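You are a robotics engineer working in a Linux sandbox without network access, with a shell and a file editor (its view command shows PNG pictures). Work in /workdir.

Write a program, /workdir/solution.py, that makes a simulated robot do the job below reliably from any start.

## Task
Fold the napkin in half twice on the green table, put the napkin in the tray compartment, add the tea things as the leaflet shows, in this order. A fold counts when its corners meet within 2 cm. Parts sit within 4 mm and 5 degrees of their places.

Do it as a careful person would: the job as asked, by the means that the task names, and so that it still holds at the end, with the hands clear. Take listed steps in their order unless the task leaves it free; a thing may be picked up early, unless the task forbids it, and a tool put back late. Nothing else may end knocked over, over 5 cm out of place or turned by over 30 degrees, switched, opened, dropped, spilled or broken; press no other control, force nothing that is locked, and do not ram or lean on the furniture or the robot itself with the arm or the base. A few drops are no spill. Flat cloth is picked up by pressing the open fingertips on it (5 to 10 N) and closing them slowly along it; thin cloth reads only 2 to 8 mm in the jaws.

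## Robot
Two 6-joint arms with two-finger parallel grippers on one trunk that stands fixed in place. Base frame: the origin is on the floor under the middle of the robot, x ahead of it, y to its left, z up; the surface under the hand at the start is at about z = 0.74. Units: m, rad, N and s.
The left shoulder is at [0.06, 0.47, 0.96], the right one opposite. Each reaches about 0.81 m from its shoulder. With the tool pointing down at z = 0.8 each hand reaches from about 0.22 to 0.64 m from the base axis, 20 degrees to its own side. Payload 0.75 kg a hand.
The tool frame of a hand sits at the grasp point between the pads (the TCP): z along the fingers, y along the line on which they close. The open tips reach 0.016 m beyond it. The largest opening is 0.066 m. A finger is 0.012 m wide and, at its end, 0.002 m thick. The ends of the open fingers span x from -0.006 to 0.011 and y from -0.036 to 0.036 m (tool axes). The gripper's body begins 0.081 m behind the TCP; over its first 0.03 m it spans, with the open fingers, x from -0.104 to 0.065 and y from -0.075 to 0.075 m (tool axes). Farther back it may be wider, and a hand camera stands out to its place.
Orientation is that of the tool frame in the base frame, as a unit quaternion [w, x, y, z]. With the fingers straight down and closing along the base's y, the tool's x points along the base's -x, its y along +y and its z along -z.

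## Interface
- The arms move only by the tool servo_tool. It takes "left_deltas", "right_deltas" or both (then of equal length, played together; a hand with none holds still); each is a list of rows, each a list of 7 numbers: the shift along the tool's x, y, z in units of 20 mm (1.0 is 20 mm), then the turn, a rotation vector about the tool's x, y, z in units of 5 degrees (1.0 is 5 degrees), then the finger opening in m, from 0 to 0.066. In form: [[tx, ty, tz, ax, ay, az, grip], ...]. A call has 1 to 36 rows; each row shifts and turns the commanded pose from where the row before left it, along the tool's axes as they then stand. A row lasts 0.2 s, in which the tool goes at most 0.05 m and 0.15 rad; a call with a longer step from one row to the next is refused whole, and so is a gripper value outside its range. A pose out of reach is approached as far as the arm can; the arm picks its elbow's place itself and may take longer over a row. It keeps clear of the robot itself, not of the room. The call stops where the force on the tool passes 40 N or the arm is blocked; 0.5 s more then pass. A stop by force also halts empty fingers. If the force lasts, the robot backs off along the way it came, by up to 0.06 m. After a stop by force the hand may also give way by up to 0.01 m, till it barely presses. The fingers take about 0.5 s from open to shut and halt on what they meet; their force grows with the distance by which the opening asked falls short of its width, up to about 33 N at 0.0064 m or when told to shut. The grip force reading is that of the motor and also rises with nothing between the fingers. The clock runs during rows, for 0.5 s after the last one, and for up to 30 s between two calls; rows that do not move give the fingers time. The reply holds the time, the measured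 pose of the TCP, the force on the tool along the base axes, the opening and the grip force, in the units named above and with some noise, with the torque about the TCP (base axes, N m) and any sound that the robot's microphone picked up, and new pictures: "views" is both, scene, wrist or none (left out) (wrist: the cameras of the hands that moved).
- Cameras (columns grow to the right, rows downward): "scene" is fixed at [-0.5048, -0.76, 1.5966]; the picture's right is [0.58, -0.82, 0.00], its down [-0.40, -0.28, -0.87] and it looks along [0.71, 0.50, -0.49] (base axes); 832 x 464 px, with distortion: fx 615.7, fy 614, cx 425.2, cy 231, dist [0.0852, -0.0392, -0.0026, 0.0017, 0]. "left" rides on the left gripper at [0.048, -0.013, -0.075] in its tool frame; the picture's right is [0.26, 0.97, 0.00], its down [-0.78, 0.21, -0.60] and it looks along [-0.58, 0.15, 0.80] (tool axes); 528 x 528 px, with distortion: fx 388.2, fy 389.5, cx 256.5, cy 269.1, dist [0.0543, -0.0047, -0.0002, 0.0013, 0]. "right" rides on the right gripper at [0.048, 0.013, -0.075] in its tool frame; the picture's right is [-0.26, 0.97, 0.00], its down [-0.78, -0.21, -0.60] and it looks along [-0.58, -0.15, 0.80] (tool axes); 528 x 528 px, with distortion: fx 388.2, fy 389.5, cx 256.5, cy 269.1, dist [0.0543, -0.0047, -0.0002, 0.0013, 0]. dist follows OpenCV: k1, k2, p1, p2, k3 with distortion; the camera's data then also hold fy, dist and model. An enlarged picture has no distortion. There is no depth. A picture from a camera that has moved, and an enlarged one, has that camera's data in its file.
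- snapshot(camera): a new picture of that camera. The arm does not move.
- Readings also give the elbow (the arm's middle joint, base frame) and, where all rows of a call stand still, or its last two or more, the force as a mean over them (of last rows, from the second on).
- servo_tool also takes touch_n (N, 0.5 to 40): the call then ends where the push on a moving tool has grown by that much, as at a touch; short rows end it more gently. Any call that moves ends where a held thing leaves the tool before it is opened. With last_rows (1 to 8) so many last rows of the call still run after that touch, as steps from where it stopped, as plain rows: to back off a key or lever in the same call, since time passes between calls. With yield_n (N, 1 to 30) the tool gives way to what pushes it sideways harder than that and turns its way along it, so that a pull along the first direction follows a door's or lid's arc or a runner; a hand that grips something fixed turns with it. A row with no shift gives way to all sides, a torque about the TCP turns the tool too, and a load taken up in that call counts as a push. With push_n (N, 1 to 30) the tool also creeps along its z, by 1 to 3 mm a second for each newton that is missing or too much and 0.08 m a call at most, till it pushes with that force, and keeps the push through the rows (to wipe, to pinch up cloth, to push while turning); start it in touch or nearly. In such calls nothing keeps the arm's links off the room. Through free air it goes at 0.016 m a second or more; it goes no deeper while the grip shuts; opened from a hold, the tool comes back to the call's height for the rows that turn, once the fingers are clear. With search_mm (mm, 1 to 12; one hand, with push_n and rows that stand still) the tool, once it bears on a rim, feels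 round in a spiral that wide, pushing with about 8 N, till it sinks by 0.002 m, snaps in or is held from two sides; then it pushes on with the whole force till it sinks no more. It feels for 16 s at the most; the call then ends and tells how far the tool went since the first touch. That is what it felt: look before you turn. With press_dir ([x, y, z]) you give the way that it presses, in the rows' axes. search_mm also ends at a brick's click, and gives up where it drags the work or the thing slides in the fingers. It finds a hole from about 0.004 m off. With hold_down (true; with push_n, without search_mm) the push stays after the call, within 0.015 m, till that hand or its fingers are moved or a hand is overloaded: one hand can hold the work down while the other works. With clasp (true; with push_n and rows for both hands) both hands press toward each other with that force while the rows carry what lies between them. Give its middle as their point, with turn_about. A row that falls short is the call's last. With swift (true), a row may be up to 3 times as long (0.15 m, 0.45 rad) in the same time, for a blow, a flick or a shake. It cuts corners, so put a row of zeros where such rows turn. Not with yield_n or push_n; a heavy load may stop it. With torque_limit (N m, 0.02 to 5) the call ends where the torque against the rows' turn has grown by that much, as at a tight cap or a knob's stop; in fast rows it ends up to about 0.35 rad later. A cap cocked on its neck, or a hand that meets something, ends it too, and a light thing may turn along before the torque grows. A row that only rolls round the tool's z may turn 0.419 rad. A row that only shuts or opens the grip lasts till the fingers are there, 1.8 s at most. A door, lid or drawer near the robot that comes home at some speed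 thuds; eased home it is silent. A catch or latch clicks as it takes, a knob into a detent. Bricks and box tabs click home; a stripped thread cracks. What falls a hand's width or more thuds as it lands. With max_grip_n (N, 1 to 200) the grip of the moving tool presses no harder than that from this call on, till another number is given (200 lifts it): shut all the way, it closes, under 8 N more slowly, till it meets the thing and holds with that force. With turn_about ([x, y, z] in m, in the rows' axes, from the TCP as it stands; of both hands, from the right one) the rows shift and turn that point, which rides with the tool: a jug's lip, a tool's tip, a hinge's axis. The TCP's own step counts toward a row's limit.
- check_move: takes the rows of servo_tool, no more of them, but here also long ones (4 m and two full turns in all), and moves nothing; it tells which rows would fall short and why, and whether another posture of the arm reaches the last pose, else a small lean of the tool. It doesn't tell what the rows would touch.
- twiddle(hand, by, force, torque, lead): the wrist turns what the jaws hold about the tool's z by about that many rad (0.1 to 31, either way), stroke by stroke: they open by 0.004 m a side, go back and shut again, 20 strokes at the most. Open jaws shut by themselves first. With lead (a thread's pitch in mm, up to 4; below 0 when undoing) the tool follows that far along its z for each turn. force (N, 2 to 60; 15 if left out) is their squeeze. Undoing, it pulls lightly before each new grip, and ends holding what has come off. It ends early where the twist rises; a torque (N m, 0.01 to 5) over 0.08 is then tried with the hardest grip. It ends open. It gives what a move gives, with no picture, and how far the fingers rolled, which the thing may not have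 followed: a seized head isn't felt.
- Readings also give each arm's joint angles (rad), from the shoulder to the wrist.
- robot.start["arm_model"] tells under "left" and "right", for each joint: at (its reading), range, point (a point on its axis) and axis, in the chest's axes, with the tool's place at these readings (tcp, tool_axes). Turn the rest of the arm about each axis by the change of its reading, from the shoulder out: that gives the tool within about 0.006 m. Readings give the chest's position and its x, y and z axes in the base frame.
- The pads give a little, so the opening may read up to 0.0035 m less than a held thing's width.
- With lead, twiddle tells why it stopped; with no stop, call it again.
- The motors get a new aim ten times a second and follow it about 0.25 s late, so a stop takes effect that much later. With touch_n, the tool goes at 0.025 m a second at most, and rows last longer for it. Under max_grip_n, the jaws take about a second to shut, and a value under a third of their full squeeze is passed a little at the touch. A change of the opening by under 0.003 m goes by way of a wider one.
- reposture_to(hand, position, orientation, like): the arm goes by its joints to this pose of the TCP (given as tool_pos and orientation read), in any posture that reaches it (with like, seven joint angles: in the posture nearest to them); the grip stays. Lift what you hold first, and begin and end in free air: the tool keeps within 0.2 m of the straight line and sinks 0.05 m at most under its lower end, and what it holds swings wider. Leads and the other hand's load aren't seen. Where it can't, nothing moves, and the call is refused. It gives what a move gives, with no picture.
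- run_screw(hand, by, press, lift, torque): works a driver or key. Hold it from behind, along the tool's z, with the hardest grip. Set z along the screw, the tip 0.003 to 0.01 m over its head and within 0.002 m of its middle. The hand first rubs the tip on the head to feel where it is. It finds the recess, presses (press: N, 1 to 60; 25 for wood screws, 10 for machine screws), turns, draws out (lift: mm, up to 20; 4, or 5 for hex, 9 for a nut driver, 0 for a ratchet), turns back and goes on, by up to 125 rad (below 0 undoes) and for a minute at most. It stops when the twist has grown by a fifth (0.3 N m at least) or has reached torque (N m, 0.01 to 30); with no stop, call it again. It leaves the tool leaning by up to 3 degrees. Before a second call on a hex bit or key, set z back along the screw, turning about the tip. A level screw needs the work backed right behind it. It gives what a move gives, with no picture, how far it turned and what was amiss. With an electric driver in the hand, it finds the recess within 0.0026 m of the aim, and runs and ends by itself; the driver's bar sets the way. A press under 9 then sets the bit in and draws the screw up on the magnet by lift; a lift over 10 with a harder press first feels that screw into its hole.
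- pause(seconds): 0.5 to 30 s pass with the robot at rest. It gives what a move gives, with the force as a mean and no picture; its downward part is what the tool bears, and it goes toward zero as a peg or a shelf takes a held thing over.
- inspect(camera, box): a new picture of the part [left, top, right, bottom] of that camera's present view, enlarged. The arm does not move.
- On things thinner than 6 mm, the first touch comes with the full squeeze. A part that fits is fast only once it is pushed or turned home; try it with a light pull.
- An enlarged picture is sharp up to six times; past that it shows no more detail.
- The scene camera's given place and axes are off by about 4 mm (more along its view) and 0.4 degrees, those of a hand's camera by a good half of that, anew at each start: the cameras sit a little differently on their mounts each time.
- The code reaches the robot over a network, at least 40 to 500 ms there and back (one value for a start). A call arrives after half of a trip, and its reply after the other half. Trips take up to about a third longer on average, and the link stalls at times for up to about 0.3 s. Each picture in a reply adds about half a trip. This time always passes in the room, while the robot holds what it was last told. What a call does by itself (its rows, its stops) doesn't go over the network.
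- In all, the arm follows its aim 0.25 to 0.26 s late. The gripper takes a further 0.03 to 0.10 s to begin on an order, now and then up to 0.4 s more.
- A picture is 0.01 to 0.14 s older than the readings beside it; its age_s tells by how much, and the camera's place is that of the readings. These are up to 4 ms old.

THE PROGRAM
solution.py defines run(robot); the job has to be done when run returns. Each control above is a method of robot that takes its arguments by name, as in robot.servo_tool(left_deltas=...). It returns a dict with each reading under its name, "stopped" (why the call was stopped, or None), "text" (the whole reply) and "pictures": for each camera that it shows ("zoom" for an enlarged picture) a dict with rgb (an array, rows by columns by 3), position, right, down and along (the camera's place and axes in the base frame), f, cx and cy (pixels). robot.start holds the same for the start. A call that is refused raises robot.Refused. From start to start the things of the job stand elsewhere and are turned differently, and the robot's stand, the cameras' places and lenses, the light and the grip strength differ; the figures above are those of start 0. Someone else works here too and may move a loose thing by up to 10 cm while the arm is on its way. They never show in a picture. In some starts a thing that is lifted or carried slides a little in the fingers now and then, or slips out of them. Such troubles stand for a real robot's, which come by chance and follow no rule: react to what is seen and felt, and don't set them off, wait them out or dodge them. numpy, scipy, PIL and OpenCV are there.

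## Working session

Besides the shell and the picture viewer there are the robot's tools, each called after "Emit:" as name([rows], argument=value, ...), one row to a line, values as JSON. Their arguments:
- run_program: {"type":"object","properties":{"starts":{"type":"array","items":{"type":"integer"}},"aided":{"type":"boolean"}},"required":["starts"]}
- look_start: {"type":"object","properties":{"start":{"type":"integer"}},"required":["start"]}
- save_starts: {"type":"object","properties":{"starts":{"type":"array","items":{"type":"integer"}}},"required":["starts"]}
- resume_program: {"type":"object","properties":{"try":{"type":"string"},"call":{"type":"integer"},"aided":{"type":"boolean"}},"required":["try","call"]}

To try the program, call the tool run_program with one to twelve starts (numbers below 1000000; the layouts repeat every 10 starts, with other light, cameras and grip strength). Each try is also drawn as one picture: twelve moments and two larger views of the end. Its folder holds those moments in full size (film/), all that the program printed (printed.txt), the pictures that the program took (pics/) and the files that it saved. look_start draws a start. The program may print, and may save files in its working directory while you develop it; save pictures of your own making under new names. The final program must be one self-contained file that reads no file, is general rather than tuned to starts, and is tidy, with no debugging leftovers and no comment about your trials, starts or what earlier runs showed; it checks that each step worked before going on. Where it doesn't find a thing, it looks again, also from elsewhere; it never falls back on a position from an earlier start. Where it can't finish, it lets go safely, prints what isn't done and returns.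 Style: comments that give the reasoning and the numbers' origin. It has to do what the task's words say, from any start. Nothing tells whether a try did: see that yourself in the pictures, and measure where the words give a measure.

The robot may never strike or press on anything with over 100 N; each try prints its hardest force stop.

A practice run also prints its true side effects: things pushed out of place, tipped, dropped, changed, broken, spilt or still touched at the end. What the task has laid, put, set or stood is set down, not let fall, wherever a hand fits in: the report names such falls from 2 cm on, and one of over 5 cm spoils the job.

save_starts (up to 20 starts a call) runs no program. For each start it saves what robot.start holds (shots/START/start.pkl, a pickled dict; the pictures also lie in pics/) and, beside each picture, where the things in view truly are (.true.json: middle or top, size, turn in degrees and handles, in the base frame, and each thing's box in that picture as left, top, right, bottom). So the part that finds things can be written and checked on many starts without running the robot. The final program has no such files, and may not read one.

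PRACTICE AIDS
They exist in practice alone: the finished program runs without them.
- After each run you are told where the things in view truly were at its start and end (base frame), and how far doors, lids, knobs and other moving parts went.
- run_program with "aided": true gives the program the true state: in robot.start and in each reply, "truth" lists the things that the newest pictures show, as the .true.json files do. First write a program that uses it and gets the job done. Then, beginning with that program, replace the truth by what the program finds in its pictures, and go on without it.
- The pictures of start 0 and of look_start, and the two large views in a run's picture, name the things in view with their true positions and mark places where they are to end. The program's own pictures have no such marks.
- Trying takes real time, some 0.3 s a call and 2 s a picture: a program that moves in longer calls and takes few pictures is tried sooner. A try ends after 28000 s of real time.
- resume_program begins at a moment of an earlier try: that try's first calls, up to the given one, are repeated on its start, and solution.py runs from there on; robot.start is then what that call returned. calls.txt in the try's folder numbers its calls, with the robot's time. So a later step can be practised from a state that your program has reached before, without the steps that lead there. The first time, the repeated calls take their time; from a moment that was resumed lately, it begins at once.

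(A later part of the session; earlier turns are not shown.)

```bash
cd /workdir/dev; cat src/a_geom.py src/b_arm.py
```

```text
from collections import namedtuple
from functools import lru_cache
from itertools import combinations, product

import cv2
import numpy as np

UP = np.array([0.0, 0.0, 1.0])
OPEN = 0.066                     # the largest opening of the jaws
TIP = np.array([0.003, 0.0, 0.016])  # midway between the fingers' ends, in tool axes
SIDE = {"left": 1.0, "right": -1.0}


class Trouble(Exception):
    """A step could not be done; the text says which and why."""


# ---------------------------------------------------------------- geometry

def norm(v):
    return float(np.linalg.norm(v))


def unit(v):
    return v / np.maximum(np.linalg.norm(v, axis=-1, keepdims=True), 1e-12)


def turn(vector):
    """The rotation matrix of a rotation vector."""
    return cv2.Rodrigues(np.asarray(vector, float))[0]


def turn_of(matrix):
    """The rotation vector of a rotation matrix."""
    return cv2.Rodrigues(np.ascontiguousarray(matrix))[0].ravel()


def along(degrees):
    return np.array([np.cos(np.radians(degrees)), np.sin(np.radians(degrees)), 0.0])


def bearing(v):
    return float(np.degrees(np.arctan2(v[1], v[0])))


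def wrap(degrees, period=360.0):
    return (degrees + period / 2) % period - period / 2


def at_height(point, z):
    return np.array([point[0], point[1], z], float)


def attitude(heading, lean=0.0):
    """Tool axes for fingers that point down, lean toward the heading and close across it.

    The hand's camera then looks toward the heading, too. Both are in degrees."""
    return turn(UP * np.radians(heading)) @ turn([0, -np.radians(lean), 0]) @ np.diag([-1.0, 1, -1])


def best_fit(misfit, x, tolerance, rounds=6, prior=None, spread=None):
    """Gauss-Newton fit in which misfits far beyond the tolerance count ever less.

    The parameters are drawn toward prior (the first guess if left out) by their spread."""
    x = np.array(x, float)
    prior = x.copy() if prior is None else prior
    pull = np.ones(len(x)) if spread is None else np.asarray(spread, float) ** -2.0
    for _ in range(rounds):
        now = misfit(x)
        slopes = np.array([(misfit(x + step) - now) / 1e-5 for step in 1e-5 * np.eye(len(x))])
        weights = 1 / (1 + (now / max(tolerance, 1.5 * np.median(np.abs(now)))) ** 2)
        x -= np.linalg.solve(slopes * weights @ slopes.T + np.diag(pull),
                             slopes * weights @ now + pull * (x - prior))
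    return x


class Grid:
    """A level raster on which pictures are laid out as if seen from straight above."""

    def __init__(self, middle, half, step):
        self.step, self.size = step, int(round(2 * half / step)) + 1
        self.origin = np.asarray(middle, float) - [half, half, 0]

    def point(self, cell):
        cell = np.asarray(cell, float)
        return self.origin + self.step * np.concatenate([cell, 0 * cell[..., :1]], -1)

    def cell(self, point):
        return (np.asarray(point)[..., :2] - self.origin[:2]) / self.step

    def points(self):
        return self.point(np.stack(np.meshgrid(*[np.arange(self.size)] * 2), -1))

    def disc(self, diameter):
        size = int(diameter / self.step) | 1
        return cv2.getStructuringElement(cv2.MORPH_ELLIPSE, (size, size))


class View:
    """A picture, its lens, and its camera's pose both as read and as corrected."""

    def __init__(self, camera, picture):
        self.camera = camera
        self.rgb = np.asarray(picture["rgb"], np.float32)
        self.focal = np.array([picture["f"], picture.get("fy", picture["f"])], float)
        self.centre = np.array([picture["cx"], picture["cy"]], float)
        self.dist = np.array(picture.get("dist", np.zeros(5)), float)
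        u, _, v = np.linalg.svd(np.array([picture[k] for k in ("right", "down", "along")], float).T)
        self.read = (np.array(picture["position"], float), u @ v)
        self.place, self.axes = self.read
        self.joints = None       # of the arm that carries the camera
        self.clear = np.ones(self.rgb.shape[:2], np.float32)  # 0 where the robot hides the view

    def balance(self, white):
        """Take out the colour cast. The 8 keeps the grain of dark pixels out of the logarithms."""
        self.rgb = self.rgb / white
        self.logs = np.log(cv2.GaussianBlur(self.rgb, (0, 0), 0.7) + 8)
        self.hues = None

    def project(self, points, pose=None):
        place, axes = pose or (self.place, self.axes)
        c = (np.asarray(points, float) - place) @ axes
        x, y = (c[..., k] / np.maximum(c[..., 2], 1e-3) for k in (0, 1))
        k1, k2, p1, p2, k3 = self.dist
        r2 = np.minimum(x * x + y * y, 1.5)  # the lens formula only holds inside the picture
        radial = 1 + r2 * (k1 + r2 * (k2 + r2 * k3))
        xc, yc = np.clip(x, -1.3, 1.3), np.clip(y, -1.3, 1.3)
        u = x * radial + 2 * p1 * xc * yc + p2 * (r2 + 2 * xc * xc)
        v = y * radial + 2 * p2 * xc * yc + p1 * (r2 + 2 * yc * yc)
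        return np.stack([u, v], -1) * self.focal + self.centre

    def sample(self, pixels, image=None):
        """The image's values at a 2-d array of pixels; 0 outside the picture."""
        pixels = np.clip(pixels, -9999, 9999).astype(np.float32)
        return cv2.remap(self.rgb if image is None else image, pixels, None, cv2.INTER_LINEAR)

    def from_above(self, grid):
        """The picture laid out on the grid, and which cells it really shows."""
        pixels = self.project(grid.points())
        return self.sample(pixels), self.sample(pixels, self.clear) > 0.99

    def normals(self, points, tangents, pose=None):
        """Pixels of outline points, and the directions across the outline there."""
        pixels = self.project(points, pose)
        run = unit(self.project(points + 1e-4 * unit(tangents), pose) - pixels)
        return pixels, np.stack([-run[..., 1], run[..., 0]], -1)


# ---------------------------------------------------------------- one arm

# A finger's corners in tool axes, y counted from the jaw's face, and boxes round the hand's
# rail, body and two cameras. They come from the robot's description and from pictures.
FINGER = 1e-3 * np.array([[8.1, 0, 15.7], [8.1, 2.9, 15.7], [-1.6, 0, 15.7], [-1.6, 2.9, 15.7],
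                          [12.1, 11.5, -4.5], [12.1, 0, -4.5], [-8.8, 0, -4.5],
                          [22, 31, -50], [22, 8, -50], [-25, 6, -50], [-25, 31, -50]])
HAND = 1e-3 * np.array([[[-25, -75, -111], [25, 75, -75]], [[-38, -38, -230], [38, 38, -81]],
                        [[25, -32, -125], [68, 32, -68]], [[-125, -45, -155], [-25, 45, -85]]])


def box_corners(low, high):
    return np.array([[x, y, z] for x in (low[0], high[0]) for y in (low[1], high[1]) for z in (low[2], high[2])])


class Arm:
    """An arm's kinematics, the errors of its readings and the play that friction gives it."""

    JOINTS = [0, 1, 3, 4, 5, 6]  # of the seven angles that are read, the third is always 0
    # Likely sizes of the errors, after the robot's description: six joint zeros (rad), sag of
    # four joints (rad per m of lever), and the camera's shift (m) and turn (rad) on its mount.
    SPREAD = np.r_[0.02, 0.015, 0.015, 0.05, 0.04, 0.06, [0.02] * 4, [0.003] * 3, [0.005] * 3]
    # N m per rad, from how the force reading grows as the command sinks into the table.
    STIFFNESS = np.array([230.0, 230, 230, 80, 80, 80])

    def __init__(self, name, start):
        self.name = name
        model = start["arm_model"][name]
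        chest = np.round(start["chest position"], 3)  # the trunk stands upright and still
        self.zero = np.array(model["at"])[self.JOINTS]
        self.limits = np.array(model["range"])[self.JOINTS]
        self.pivots = np.array(model["point"])[self.JOINTS] + chest
        self.hinges = unit(np.array(model["axis"])[self.JOINTS])
        self.tcp = np.array(model["tcp"]) + chest
        u, _, v = np.linalg.svd(np.array(model["tool_axes"]).T)
        self.tool_axes = u @ v
        self.shoulder = self.pivots[1]
        self.errors = np.zeros(len(self.SPREAD))
        self.push = 0.0          # the force with which the tool is to press down
        self.bias = np.zeros(6)  # by how much commands have to differ from the angles wanted
        self.update(start)
        self.grip = OPEN if self.width > 0.06 else self.width
        self.restart(*self.chain(self.joints - self.droop(self.joints))[:2])

    def update(self, reply):
        self.width = float(reply[self.name + "_grip_width"])
        self.squeeze = float(reply[self.name + "_grip_force"])
        self.force = np.array(reply[self.name + "_force"], float)
        self.elbow = np.array(reply[self.name + "_elbow"], float)
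        # The angles are rounded to 1 mrad, the position to 0.1 mm, so the latter refines them.
        joints = np.array(reply[self.name + "_joint angles"], float)[self.JOINTS]
        position, _, jacobian = self.chain(joints)
        self.joints = joints + np.linalg.pinv(jacobian[:3]) @ (reply[self.name + "_tool_pos"] - position)

    def chain(self, joints):
        """The tool's position, axes and Jacobian at these angles."""
        rotation, shift, hinges, pivots = np.eye(3), np.zeros(3), [], []
        for hinge, pivot, angle in zip(self.hinges, self.pivots, joints - self.zero):
            hinges.append(rotation @ hinge)
            pivots.append(rotation @ pivot + shift)
            step = turn(hinge * angle)
            shift = shift + rotation @ (pivot - step @ pivot)
            rotation = rotation @ step
        position = rotation @ self.tcp + shift
        jacobian = np.hstack([np.cross(hinges, position - np.array(pivots)), hinges]).T
        return position, rotation @ self.tool_axes, jacobian

    def solve(self, position, axes, joints):
        """The angles, near the given ones, that put the tool at this pose."""
        for _ in range(60):
            p, r, jacobian = self.chain(joints)
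            miss = np.r_[position - p, turn_of(axes @ r.T)]
            if norm(miss) < 3e-5:
                return joints
            step = np.linalg.solve(jacobian.T @ jacobian + 1e-6 * np.eye(6), jacobian.T @ miss)
            joints = joints + step * min(1.0, 0.4 / norm(step))
        raise Trouble(f"the {self.name} hand can't reach {np.round(position, 3)}")

    def misread(self, joints, errors=None):
        """By how much the true angles exceed these readings."""
        errors = self.errors if errors is None else errors
        return errors[:6] - np.r_[0, errors[6:10], 0] * self.chain(joints)[2][2]

    def pose(self, joints=None, errors=None):
        """Where the tool truly is."""
        joints = self.joints if joints is None else joints
        return self.chain(joints + self.misread(joints, errors))[:2]

    def mount(self, view, errors=None):
        """The camera's true place and axes in the tool's frame."""
        errors = self.errors if errors is None else errors
        p, r, _ = self.chain(view.joints)
        return r.T @ (view.read[0] - p) + errors[10:13], turn(errors[13:]) @ r.T @ view.read[1]

    def camera_pose(self, view, errors=None):
        p, r = self.pose(view.joints, errors)
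        place, axes = self.mount(view, errors)
        return p + r @ place, r @ axes

    def fingers(self):
        """The corners of both fingers."""
        p, r = self.pose()
        return [p + ((FINGER + [0, self.width / 2, 0]) * [1, side, 1]) @ r.T for side in (1, -1)]

    def links(self):
        """The corners of boxes round the hand's body and round the forearm."""
        p, r = self.pose()
        cube = box_corners(-0.035 * np.ones(3), 0.035 * np.ones(3))
        return [p + box_corners(*box) @ r.T for box in HAND] + [np.r_[p - 0.2 * r[:, 2] + cube, self.elbow + cube]]

    def outward(self, point):
        """The heading from the shoulder to this point."""
        return bearing(np.asarray(point)[:2] - self.shoulder[:2])

    def reaches(self, position, axes):
        """Whether the pose is reached 0.04 rad off the joints' ends and with a bent elbow."""
        wrist = position - 0.2 * axes[:, 2]  # the wrist's centre is 0.2 m behind the TCP
        if not 0.17 < norm(wrist - self.shoulder) < 0.594:  # 0.606 m with the arm stretched
            return False
        seed = np.array([0, 0.6, 1.3, 0, 1.3, 0.0])
        seed[0] = self.hinges[0, 2] * np.radians(self.outward(wrist))
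        seed[5] = self.hinges[0, 2] * np.radians(wrap(self.outward(wrist) + 90 - bearing(axes[:, 1])))
        try:
            joints = self.solve(position, axes, seed)
        except Trouble:
            return False
        joints = joints - self.misread(joints)
        inside = (joints > self.limits[:, 0] + 0.04) & (joints < self.limits[:, 1] - 0.04)
        # A straight wrist is singular, and with the forearm rolled far, the pose lies beyond that.
        return bool(inside.all() and joints[4] > 0.25 and abs(joints[3]) < 1.4)

    def least_lean(self, points, heading, offset=TIP):
        """The smallest lean with which the tool's point at offset reaches all points, or None."""
        for lean in range(0, 66, 3):
            axes = attitude(heading, lean)
            if all(self.reaches(p - axes @ offset, axes) for p in points):
                return lean
        return None

    def stretched(self, point, axes, offset=TIP, hinge=None):
        """The pose with the tool's point at offset on this point, tilted as far as reach demands."""
        outward = np.cross(along(self.outward(point)), UP)
        hinge = outward if hinge is None else hinge * np.sign(hinge @ outward)
        for angle in sorted(np.radians(np.arange(45, -21, -2.5)), key=abs):
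            tilted = turn(hinge * angle) @ axes
            if self.reaches(point - tilted @ offset, tilted):
                return point - tilted @ offset, tilted
        raise Trouble(f"the {self.name} hand can't reach {np.round(point, 3)}")

    # A joint only starts to move once its command is ahead of it by its play, and the
    # shoulder also droops under the arm's weight. Both were measured by comparing commands
    # with readings all over the workspace; both grow with the shoulder's lever.

    def droop(self, joints):
        return np.array([0, 0.05 * abs(self.chain(joints)[2][2, 1]), 0, 0, 0, 0])

    def play(self, joints):
        """A sixth less than the measured play, so that corrections don't overshoot."""
        lever = min(abs(self.chain(joints)[2][2, 1]), 0.58)
        return np.array([0.0025, 0.004 + 0.028 * lever, 0.0062, 0.001, 0.003, 0.002])

    def restart(self, position, axes):
        """Take this as the commanded pose, with the joints anywhere in their play."""
        self.command = (position, axes)
        self.aim = self.solve(position, axes, self.joints)
        self.goal, self.ahead = self.joints, np.zeros(6)

    def settle(self):
        """At rest in free air: plan on from where the arm is, and allow for what it is off."""
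        self.goal = self.joints
        lag = self.aim - self.goal + self.droop(self.goal) - self.ahead * self.play(self.goal)
        self.bias = np.clip(lag, -0.06, 0.06)  # friction can't account for more than three times the play

    def command_for(self, position, axes):
        """The pose to command next, so that the tool truly gets to the given one."""
        misread = self.misread(self.goal)
        goal = self.solve(position, axes, self.goal + misread) - misread
        if (goal < self.limits[:, 0] - 0.1).any() or (goal > self.limits[:, 1] + 0.1).any() or goal[4] < 0.1:
            raise Trouble(f"the {self.name} arm would run into a joint's end or flip its wrist")
        # The play is crossed within two encoder counts (3 mrad) of a joint's turning back.
        self.ahead = np.clip(self.ahead + (goal - self.goal) / 0.0015, -1, 1)
        self.goal = goal
        self.aim = (goal + self.bias - self.droop(goal) + self.ahead * self.play(goal)
                    - self.push * self.chain(goal)[2][2] / self.STIFFNESS)
        return self.chain(self.aim)[:2]


def between(a, b, share):
    """The pose this share of the way from a to b."""
    return a[0] + share * (b[0] - a[0]), a[1] @ turn(share * turn_of(a[1].T @ b[1]))


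def steps_between(a, b, shift, angle):
    return max(1, int(np.ceil(max(norm(b[0] - a[0]) / shift, norm(turn_of(a[1].T @ b[1])) / angle))))


# ---------------------------------------------------------------- the whole robot

class Rig:
    """Moves the hands to true poses and takes pictures with true camera poses."""

    def __init__(self, robot):
        self.robot = robot
        self.left, self.right = Arm("left", robot.start), Arm("right", robot.start)
        self.arms = {"left": self.left, "right": self.right}
        self.scene_errors = np.zeros(6)
        self.scene = View("scene", robot.start["pictures"]["scene"])
        self.table = 0.74        # roughly, as told; the calibration measures it
        self.white = {}          # what white looks like to each camera

    def other(self, arm):
        return self.right if arm is self.left else self.left

    def move(self, paths, speed=0.15, grip=None, rest=0, free=True, **options):
        """Take hands through their lists of poses together; returns why it stopped, if it did.

        grip is the opening to reach by the end. free=False says that the hand ends up touching
        something: the lag is then a push, and must not be taken for an error to correct."""
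        last = {arm: arm.pose(arm.goal) for arm in paths}
        plan = {arm: [arm.command] for arm in paths}
        before = {arm: (arm.goal, arm.ahead, arm.aim) for arm in paths}
        try:
            for poses in zip(*paths.values()):
                goals = dict(zip(paths, poses))
                count = max(steps_between(last[a], goals[a], 0.2 * speed, 0.12) for a in paths)
                for k in range(1, count + 1):
                    elbows = {a: a.goal[2] for a in paths}
                    ends = {a: a.command_for(*between(last[a], goals[a], k / count)) for a in paths}
                    # A nearly straight elbow has to turn slowly, or its friction reads as a blow.
                    parts = max(1 + int(abs(a.goal[2] / elbows[a] - 1) / 0.15) for a in paths)
                    for arm, commands in plan.items():
                        commands += [between(commands[-1], ends[arm], (j + 1) / parts) for j in range(parts)]
                last = goals
        except Trouble:
            for arm in paths:
                arm.goal, arm.ahead, arm.aim = before[arm]
            raise
        rows = {}
        for arm, commands in plan.items():
            grips = np.linspace(arm.grip, arm.grip if grip is None else grip, len(commands))
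            rows[arm] = list(zip(commands, grips))[1:]
            rows[arm] += rows[arm][-1:] * rest
        stopped = self.play(rows, **options)
        if free and not stopped:
            for arm in paths:
                arm.settle()
        return stopped

    def go(self, paths, speed=0.15, final=None, **options):
        """Like move, but sees it through: friction, or cloth that settles in the jaws, can set off
        a stop, so it goes on twice more at half the speed, unless the stop has the words final."""
        for _ in range(3):
            arm = next(iter(paths))
            way = [arm.pose()] + paths[arm]
            stopped = self.move(paths, speed, **options)
            if not stopped or final and final in stopped:
                return stopped
            here = arm.pose()[0]
            leg = int(np.argmin([norm(a[0] - here) + norm(b[0] - here) - norm(a[0] - b[0])
                                 for a, b in zip(way, way[1:])]))
            paths, speed = {a: path[leg:] for a, path in paths.items()}, speed / 2
        raise Trouble("something is in a hand's way")

    def play(self, steps, **options):
        """Send rows of (commanded pose, opening), at most 36 in a call.

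        Crossing the joints' play can make a step too long for one row (0.05 m, 0.15 rad)."""
        rows, last = {arm: [] for arm in steps}, [arm.command for arm in steps]
        for step in zip(*steps.values()):
            parts = max(steps_between(a, b, 0.049, 0.147) for a, (b, _) in zip(last, step))
            for arm, a, (b, grip) in zip(steps, last, step):
                rows[arm] += [(between(a, b, k / parts), grip) for k in range(1, parts)] + [(b, grip)]
            last = [pose for pose, _ in step]
        for first in range(0, len(next(iter(rows.values()))), 36):
            deltas, ways = {}, {}
            for arm in rows:
                ways[arm] = [arm.command]
                deltas[arm.name + "_deltas"] = []
                for (position, axes), grip in rows[arm][first:first + 36]:
                    p, r = arm.command
                    row = np.r_[r.T @ (position - p) / 0.02, np.degrees(turn_of(r.T @ axes)) / 5,
                                np.clip(grip, 0, OPEN)]
                    deltas[arm.name + "_deltas"].append(row.round(6).tolist())
                    arm.command, arm.grip = (position, axes), row[6]
                    ways[arm].append(arm.command)
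            reply = self.robot.servo_tool(**deltas, **options)
            for arm in self.arms.values():
                arm.update(reply)
            if reply["stopped"]:
                # The command is now the reading, or lies on its way as far as the tool has got.
                for arm, way in ways.items():
                    if rows[arm][0][1] != rows[arm][-1][1]:
                        arm.grip = arm.width  # the jaws were on their way, too
                    p, r, _ = arm.chain(arm.joints)
                    near = [between(a, b, s) for a, b in zip(way, way[1:]) for s in np.linspace(0, 1, 11)]
                    if "measured one" in reply["stopped"]:
                        near = [(p, r)]
                    arm.restart(*min(near, key=lambda c: norm(c[0] - p) + 0.1 * norm(turn_of(r.T @ c[1]))))
                return reply["stopped"]
        return None

    def fingers(self, arms, opening, rows=1, rest=2, poses=None, **options):
        """Bring the jaws to this opening over so many rows; the hands stay, or go to the poses."""
        plan = {arm: [] for arm in arms}
        for arm in arms:
            start = arm.pose(arm.goal)
            for row, grip in enumerate(np.linspace(arm.grip, opening, rows + 1)[1:]):
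                share = min(1.0, (row + 2) / rows)  # the soft arm needs a row's lead over the jaws
                plan[arm].append((arm.command_for(*between(start, poses[arm], share)) if poses else arm.command, grip))
            plan[arm] += plan[arm][-1:] * rest
        return self.play(plan, **options)

    def press(self, arms, force, rest=1):
        """Where the tools are, bring their downward push to this force over three rows.

        Each joint is wound up by its own share of the load, so the tool neither tilts nor skids."""
        rows = {arm: [] for arm in arms}
        for arm in arms:
            pose = arm.pose(arm.goal)
            for arm.push in np.linspace(arm.push, force, 4)[1:]:
                rows[arm].append((arm.command_for(*pose), arm.grip))
            rows[arm] += rows[arm][-1:] * rest
        return self.play(rows)

    def trim(self, goals, within=0.001, tries=4):
        """Repeat the move to a pose in free air until the readings say that the tool is there."""
        for _ in range(tries):
            off = {arm: [goal] for arm, goal in goals.items()
                   if norm((arm.pose()[0] - goal[0]) * [1, 1, 0.5]) > within}
            if not off or self.move(off, speed=0.02, rest=1):
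                return

    def park(self, *arms):
        """Raise hands (both, if none is named) out of the way, in front of their shoulders."""
        self.go({arm: [(at_height(arm.shoulder + [0.24, 0, 0], self.table + 0.3), attitude(0))]
                 for arm in arms or self.arms.values()}, speed=0.2)

    def locate(self, view):
        """Give a view its camera's true pose."""
        if view.camera == "scene":
            view.place = view.read[0] + self.scene_errors[:3]
            view.axes = turn(self.scene_errors[3:]) @ view.read[1]
        else:
            view.place, view.axes = self.arms[view.camera].camera_pose(view)

    def look(self, camera, around=None, half=0.2):
        """A new picture; the scene camera's is enlarged to the square round a point if given."""
        if camera == "scene" and around is not None:
            box = self.scene.project(around + half * np.array([[1, 1, 0], [1, -1, 0], [-1, -1, 0], [-1, 1, 0]]))
            size = np.array(self.scene.rgb.shape[1::-1])
            low = np.clip(box.min(0), 0, size - 60)
            high = np.clip(box.max(0), low + 60, size)
            reply = self.robot.inspect(camera=camera, box=[int(v) for v in (*low, *high)])
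            view = View(camera, reply["pictures"]["zoom"])
        else:
            view = View(camera, self.robot.snapshot(camera=camera)["pictures"][camera])
        if camera in self.arms:
            view.joints = self.arms[camera].joints
        view.balance(self.white.get(camera, 1.0))
        self.locate(view)
        self.mask_robot(view)
        return view

    def mask_robot(self, view):
        """Blank what hands and arms hide in the view."""
        for arm in self.arms.values():
            solids = arm.fingers() if arm.name == view.camera else arm.fingers() + arm.links()
            for corners in solids:
                if ((corners - view.place) @ view.axes[:, 2]).min() > 0.01:
                    hull = cv2.convexHull(view.project(corners).round().astype(np.int32))
                    cv2.fillConvexPoly(view.clear, hull, 0)
                    cv2.polylines(view.clear, [hull], True, 0, 7)
```

```bash
cd /workdir/dev; cat src/c_calib.py src/e_tray.py src/h_run.py
```

```text
# ---------------------------------------------------------------- calibration
#
# The hands are read up to 6 degrees off, which is centimetres on the table. The fruit slices
# printed on the flat napkin are seen from several postures, and the arms' errors, the cameras'
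# errors, the table's height and the slices' places are fitted together.

# Outline of a finger as its hand's camera sees it, measured from pictures: three lines in tool
# axes, y counted from the jaw's face. They are the outer edge, the tip and the inner edge.
FINGER_EDGES = 1e-3 * np.array([[[12.1, 11.5, -4.5], [8.05, 2.9, 15.5]],
                                [[8.05, 0.0, 15.5], [-1.6, 0.0, 15.6]],
                                [[-1.6, 0.0, 15.6], [-10.6, 2.5, -9.4]]])

# Postures for the left hand (mirrored for the right): the TCP's x and y from the napkin's
# middle, its height, then heading, lean and roll. Every joint has to vary to be told apart.
CALIBRATION_POSES = [(-0.17, 0.13, 0.25, -45, 0, 0), (-0.06, 0.14, 0.20, -50, -18, 0),
                     (0.04, 0.19, 0.17, -115, 0, 0), (-0.06, 0.15, 0.14, -60, 24, 0),
                     (-0.18, 0.13, 0.14, -10, 0, -15), (-0.20, 0.25, 0.16, -62, 5, 12)]


def find_slices(view, middle, half):
    """Round coloured spots on a bright ground: rows of x, y, z, radius and two hue numbers."""
    grid = Grid(middle, half, 0.001)
    image, seen = view.from_above(grid)
    image = cv2.GaussianBlur(image, (0, 0), 0.8)
    # Closing with a square wider than any slice (5 cm) leaves the cloth's own colour.
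    ground = cv2.morphologyEx(image, cv2.MORPH_CLOSE, np.ones((61, 61), np.uint8))
    tint = image / np.maximum(ground, 1)
    spots = ((tint.min(2) < 0.74) | ~seen).astype(np.uint8)
    spots = cv2.morphologyEx(spots, cv2.MORPH_CLOSE, grid.disc(0.005))  # across the white spokes
    found = []
    for contour in cv2.findContours(spots, cv2.RETR_LIST, cv2.CHAIN_APPROX_NONE)[0]:
        hull = cv2.convexHull(contour)
        m = cv2.moments(hull)
        radius = np.sqrt(m["m00"] / np.pi)
        if not 12 < radius < 32 or radius < 0.88 * cv2.minEnclosingCircle(hull)[1]:
            continue
        cell = np.array([m["m10"], m["m01"]]) / m["m00"]
        ring = np.array([along(a)[:2] for a in range(0, 360, 6)])
        rings = (cell + ring * np.array([0.5 * radius, 0.7 * radius, radius + 4])[:, None, None])
        colours = cv2.remap(image, rings.astype(np.float32), None, cv2.INTER_LINEAR)
        white = np.median(colours[2], 0)
        colour = colours[:2].mean((0, 1)) / np.maximum(white, 1)
        whole = np.percentile(colours[2].min(1), 3) > 0.7 * white.min()
        if whole and colour.max() > 0.7 and np.ptp(colour) > 0.15:
            found.append(np.r_[grid.point(cell), radius * grid.step, np.diff(colour), white])
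    return np.reshape(found, (-1, 9))


def finger_shift(arm, view):
    """How far the camera is off its mount, from the outline of the wide open fingers."""
    shares = np.linspace(0.15, 0.85, 8)[:, None]
    points, tangents = [], []
    for side in (1, -1):
        for a, b in (FINGER_EDGES + [0, OPEN / 2, 0]) * [1, side, 1]:
            points += list(a + shares * (b - a))
            tangents += [side * (b - a)] * len(shares)
    points, tangents = np.array(points), np.array(tangents)
    grey = np.sqrt(cv2.GaussianBlur(view.rgb.max(2), (0, 0), 0.8))
    place, axes = arm.mount(view, 0 * arm.errors)
    shift = np.zeros(3)
    for reach in (30, 12, 4):    # pixels; a millimetre is four of them
        pixels, normals = view.normals(points, tangents, (place + shift, axes))
        line = pixels[:, None] + normals[:, None] * np.arange(-reach, reach, 0.5)[:, None]
        rise = np.gradient(view.sample(line, grey if reach > 4 else grey ** 2), axis=1)
        edges = line[np.arange(len(line)), rise.argmax(1)]
        shift = best_fit(lambda s: ((view.project(points, (place + s, axes)) - edges) * normals).sum(1),
                         shift, 0.5)
    return shift


def match_slices(views, middle, within):
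    """Give the slices of all views common numbers; returns their places and the sightings."""
    known, sightings = [], []
    for view in views:
        numbers, slices = [], find_slices(view, middle, 0.3)
        for spot in slices:
            # Slices of one colour and size lie 15 cm apart, well beyond any error of the arms.
            like = [k for k, other in enumerate(known) if norm(other[:2] - spot[:2]) < within
                    and abs(other[3] - spot[3]) < 0.004 and norm(other[4:6] - spot[4:6]) < 0.17]
            if not like:
                like = [len(known)]
                known.append(spot)
            numbers.append(min(like, key=lambda k: norm(known[k][:2] - spot[:2])))
        sightings.append((view, np.array(numbers, int), slices))
    counts = np.bincount(np.concatenate([s[1] for s in sightings]), minlength=len(known))
    often = counts >= 3
    renumber = np.cumsum(often) - 1
    return (np.reshape(known, (-1, 9))[often, :2],
            [(view, renumber[n[often[n]]], view.project(s[often[n], :3]), s[often[n], 6:])
             for view, n, s in sightings if often[n].sum() >= 3])


def fit_errors(rig, views, middle, within, shifts):
    """Fit all errors to the views. Returns the slices' middle and the worst view's misfit (px)."""
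    places, sightings = match_slices(views, at_height(middle, rig.table), within)
    if any(sum(s[0].camera == name for s in sightings) < 4 for name in rig.arms):
        return middle, np.inf
    n = len(Arm.SPREAD)
    spread = np.r_[Arm.SPREAD, Arm.SPREAD, [0.005] * 3, [0.007] * 3, 0.02]
    prior = np.r_[np.zeros(2 * n + 6), 0.74]
    for k, name in enumerate(rig.arms):
        prior[k * n + 10:k * n + 13], spread[k * n + 10:k * n + 13] = shifts[name], 0.0005

    def misfits(x):
        points = np.c_[x[len(prior):].reshape(-1, 2), np.full(len(places), x[len(prior) - 1])]
        errors = {"left": x[:n], "right": x[n:2 * n], "scene": x[2 * n:2 * n + 6]}
        for view, numbers, pixels, _ in sightings:
            e = errors[view.camera]
            if view.camera == "scene":
                pose = view.read[0] + e[:3], turn(e[3:]) @ view.read[1]
            else:
                pose = rig.arms[view.camera].camera_pose(view, e)
            yield (view.project(points[numbers], pose) - pixels).ravel()

    x = np.r_[rig.left.errors, rig.right.errors, rig.scene_errors, rig.table, places.ravel()]
    x = best_fit(lambda x: np.concatenate(list(misfits(x))), x, 2.0, 5,
                 np.r_[prior, places.ravel()], np.r_[spread, np.ones(places.size)])
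    rig.left.errors, rig.right.errors, rig.scene_errors = x[:n], x[n:2 * n], x[2 * n:2 * n + 6]
    rig.table = x[len(prior) - 1]
    for view in views + [rig.scene]:
        rig.locate(view)
    rig.whites = {name: np.concatenate([s[3] for s in sightings if s[0].camera == name] + [np.zeros((0, 3))])
                  for name in ("left", "right", "scene")}
    worst = max(np.median(np.abs(m)) for m in misfits(x))
    return at_height(x[len(prior):].reshape(-1, 2).mean(0), rig.table), worst


def find_print(rig):
    """The rough middle of the flat napkin, from whichever camera shows enough of its print."""
    for heading in (-50, -20, -80):
        rig.move({arm: [(np.array([0.29, 0.2 * SIDE[name], rig.table + 0.29]),
                         attitude(heading * SIDE[name]))] for name, arm in rig.arms.items()},
                 speed=0.2, grip=OPEN, rest=1)
        for camera in ("right", "left", "scene"):
            slices = find_slices(rig.look(camera), [0.55, 0, rig.table], 0.5)
            if len(slices) >= 8:
                near = np.linalg.norm(slices[:, :3] - np.median(slices[:, :3], 0), axis=1) < 0.25
                return (slices[near, :3].min(0) + slices[near, :3].max(0)) / 2
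    raise Trouble("no flat napkin was found")


def calibrate(rig):
    """Calibrate arms and cameras on the flat napkin; returns its middle."""
    for _ in range(3):
        middle, views = find_print(rig), []
        for x, y, z, heading, lean, roll in CALIBRATION_POSES:
            goals = {}
            for name, arm in rig.arms.items():
                side = SIDE[name]
                axes = attitude(side * heading, lean) @ turn([np.radians(side * roll), 0, 0])
                position = middle + [x, side * y, z]
                for _ in range(20):
                    if arm.reaches(position, axes):
                        goals[arm] = [(position, axes)]
                        break
                    position = position - 0.015 * along(arm.outward(position))
            rig.move(goals, speed=0.2, rest=2)
            views += [rig.look(arm.name) for arm in goals]
        rig.park()
        views.append(rig.look("scene", middle))
        shifts = {name: np.median([finger_shift(arm, v) for v in views if v.camera == name], 0)
                  for name, arm in rig.arms.items()}
        # The second round finds the slices anew, in pictures that are now laid out truly.
        for within in (0.065, 0.012):
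            middle, worst = fit_errors(rig, views, middle, within, shifts)
        # A view that fits worse than this means that the napkin was moved meanwhile.
        if worst < 3.0:
            for name, whites in rig.whites.items():
                if len(whites):
                    rig.white[name] = np.median(whites / whites.mean(1)[:, None], 0).astype(np.float32)
            return middle
        for arm in rig.arms.values():
            arm.errors = 0 * arm.errors
        rig.scene_errors, rig.table = np.zeros(6), 0.74
    raise Trouble("the cameras could not be calibrated on the napkin")




# ---------------------------------------------------------------- the tray

TRAY_SIZE = np.array([0.34, 0.25])
TRAY_RIM, TRAY_FLOOR = 0.024, 0.006      # heights above the table
# Places from the tray's middle, x toward the recesses, measured in pictures from above.
COMPARTMENT, COMPARTMENT_SIDE = (-0.048, 0.0), 0.23
RECESSES = {"left recess": (0.118, 0.085), "middle recess": (0.118, 0.0), "right recess": (0.118, -0.08)}


class Tray:
    """The tray's middle on the table, its heading, and the view that showed it there."""

    def __init__(self, middle, heading, view):
        self.middle, self.heading, self.view = middle, heading, view

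    def point(self, place, height=0.0):
        return self.middle + place[0] * along(self.heading) + place[1] * along(self.heading + 90) + height * UP

    def place(self, points):
        return (points - self.middle) @ np.array([along(self.heading), along(self.heading + 90)]).T

    def distance(self, points):
        """How far points lie outside the tray, seen from above; below 0 inside."""
        return (np.abs(self.place(points)) - TRAY_SIZE / 2).max(-1)


def largest_patch(mask):
    """The outline of the largest connected patch, as cells; None if there is none to speak of."""
    contours = cv2.findContours(mask.astype(np.uint8), cv2.RETR_EXTERNAL, cv2.CHAIN_APPROX_NONE)[0]
    return max((c[:, 0] for c in contours if cv2.contourArea(c) > 500), key=cv2.contourArea, default=None)


def find_tray(rig, before=None):
    """Look for the tray with the right hand, from elsewhere each time it isn't seen whole."""
    arm = rig.right
    sweep = [at_height(arm.shoulder + 0.43 * along(angle), rig.table) for angle in (20, 0, 45, -20)]
    around = before.middle if before else sweep.pop(0)
    for heading in (10, -15, 35, 10, -15, 35):
        rig.go({arm: [arm.stretched(around - 0.12 * along(heading) + 0.265 * UP, attitude(heading, -10))]},
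               speed=0.2, grip=OPEN, rest=2)
        view = rig.look(arm.name)
        grid = Grid(around + TRAY_RIM * UP, 0.4, 0.002)
        pixels = view.project(grid.points())
        patch = largest_patch(view.sample(pixels, coloured(view, "wood")) > 0.5)
        if patch is None:
            around = sweep.pop(0) if sweep else around
            continue
        cell, size, angle = cv2.minAreaRect(patch)
        around = at_height(grid.point(cell), rig.table)
        if np.abs(np.sort(size)[::-1] * grid.step - TRAY_SIZE).max() < 0.02:
            # The empty recesses lie in shade, which tells the tray's two ends apart.
            def shade(tray):
                rims = np.array([tray.point(place, TRAY_RIM) for place in RECESSES.values()])[:, None]
                inner, outer = (view.sample(view.project(rims + r * ring(24)), view.logs) for r in (0.021, 0.038))
                return np.median(outer - inner)
            heading = angle + 90 * (size[0] < size[1])
            both = [Tray(around, wrap(heading + back), view) for back in (0, 180)]
            return min(both, key=lambda t: abs(wrap(t.heading - before.heading)) if before else -shade(t))
    raise Trouble("the tray was not found")


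# ---------------------------------------------------------------- the job

def clear_hands(rig, tea):
    """Set down whatever is held, and take the hands away."""
    if tea:
        tea.let_go()
        tea.name = None
        for arm in rig.arms.values():
            tea.to_lookout(arm)
        return
    poses = {arm: arm.pose() for arm in rig.arms.values()}
    pinching = {arm: pose for arm, pose in poses.items() if arm.grip < 0.01}
    rig.press(poses, 0)
    if pinching:                 # the fingertips come down to the level of the tray's rim
        rig.move({arm: [(at_height(p, min(p[2], rig.table + 0.042)), r)] for arm, (p, r) in pinching.items()}, 0.05)
        rig.fingers(pinching, 0.02, max_grip_n=200)
    rig.go({arm: [arm.stretched(at_height(p, max(p[2], rig.table + 0.1)) + [0, 0.1 * SIDE[arm.name] * k, 0.07 * k], r)
                  for k in (0, 1)] for arm, (p, r) in poses.items()})
    rig.park()


def run(robot):
    rig, tea = Rig(robot), None
    steps = ["fold the napkin twice", "put the napkin in the tray"]
    try:
        cloth = fold_napkin(rig, calibrate(rig))
        steps.pop(0)
        # Where the napkin was folded, the table is then free, and both hands reach it.
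        tea = TeaSet(rig, stow_napkin(rig, cloth), np.array([cloth.middle[0] - 0.03, 0, rig.table]))
        steps.pop(0)
        for name in LEAFLET:
            tea.add(name)
        tea.check_all()
        for name in tea.missing():
            tea.add(name)
        print("The napkin is folded and in the tray, and so are the tea things.")
    except (Trouble, robot.Refused) as why:
        steps += [f"add the {name}" for name in (tea.missing() if tea else LEAFLET)]
        print(f"Stopped: {why}. Not done: {', '.join(steps) or 'the last look'}.")
    try:
        clear_hands(rig, tea)
    except (Trouble, robot.Refused) as why:
        print(f"The hands could not be taken away: {why}.")
```

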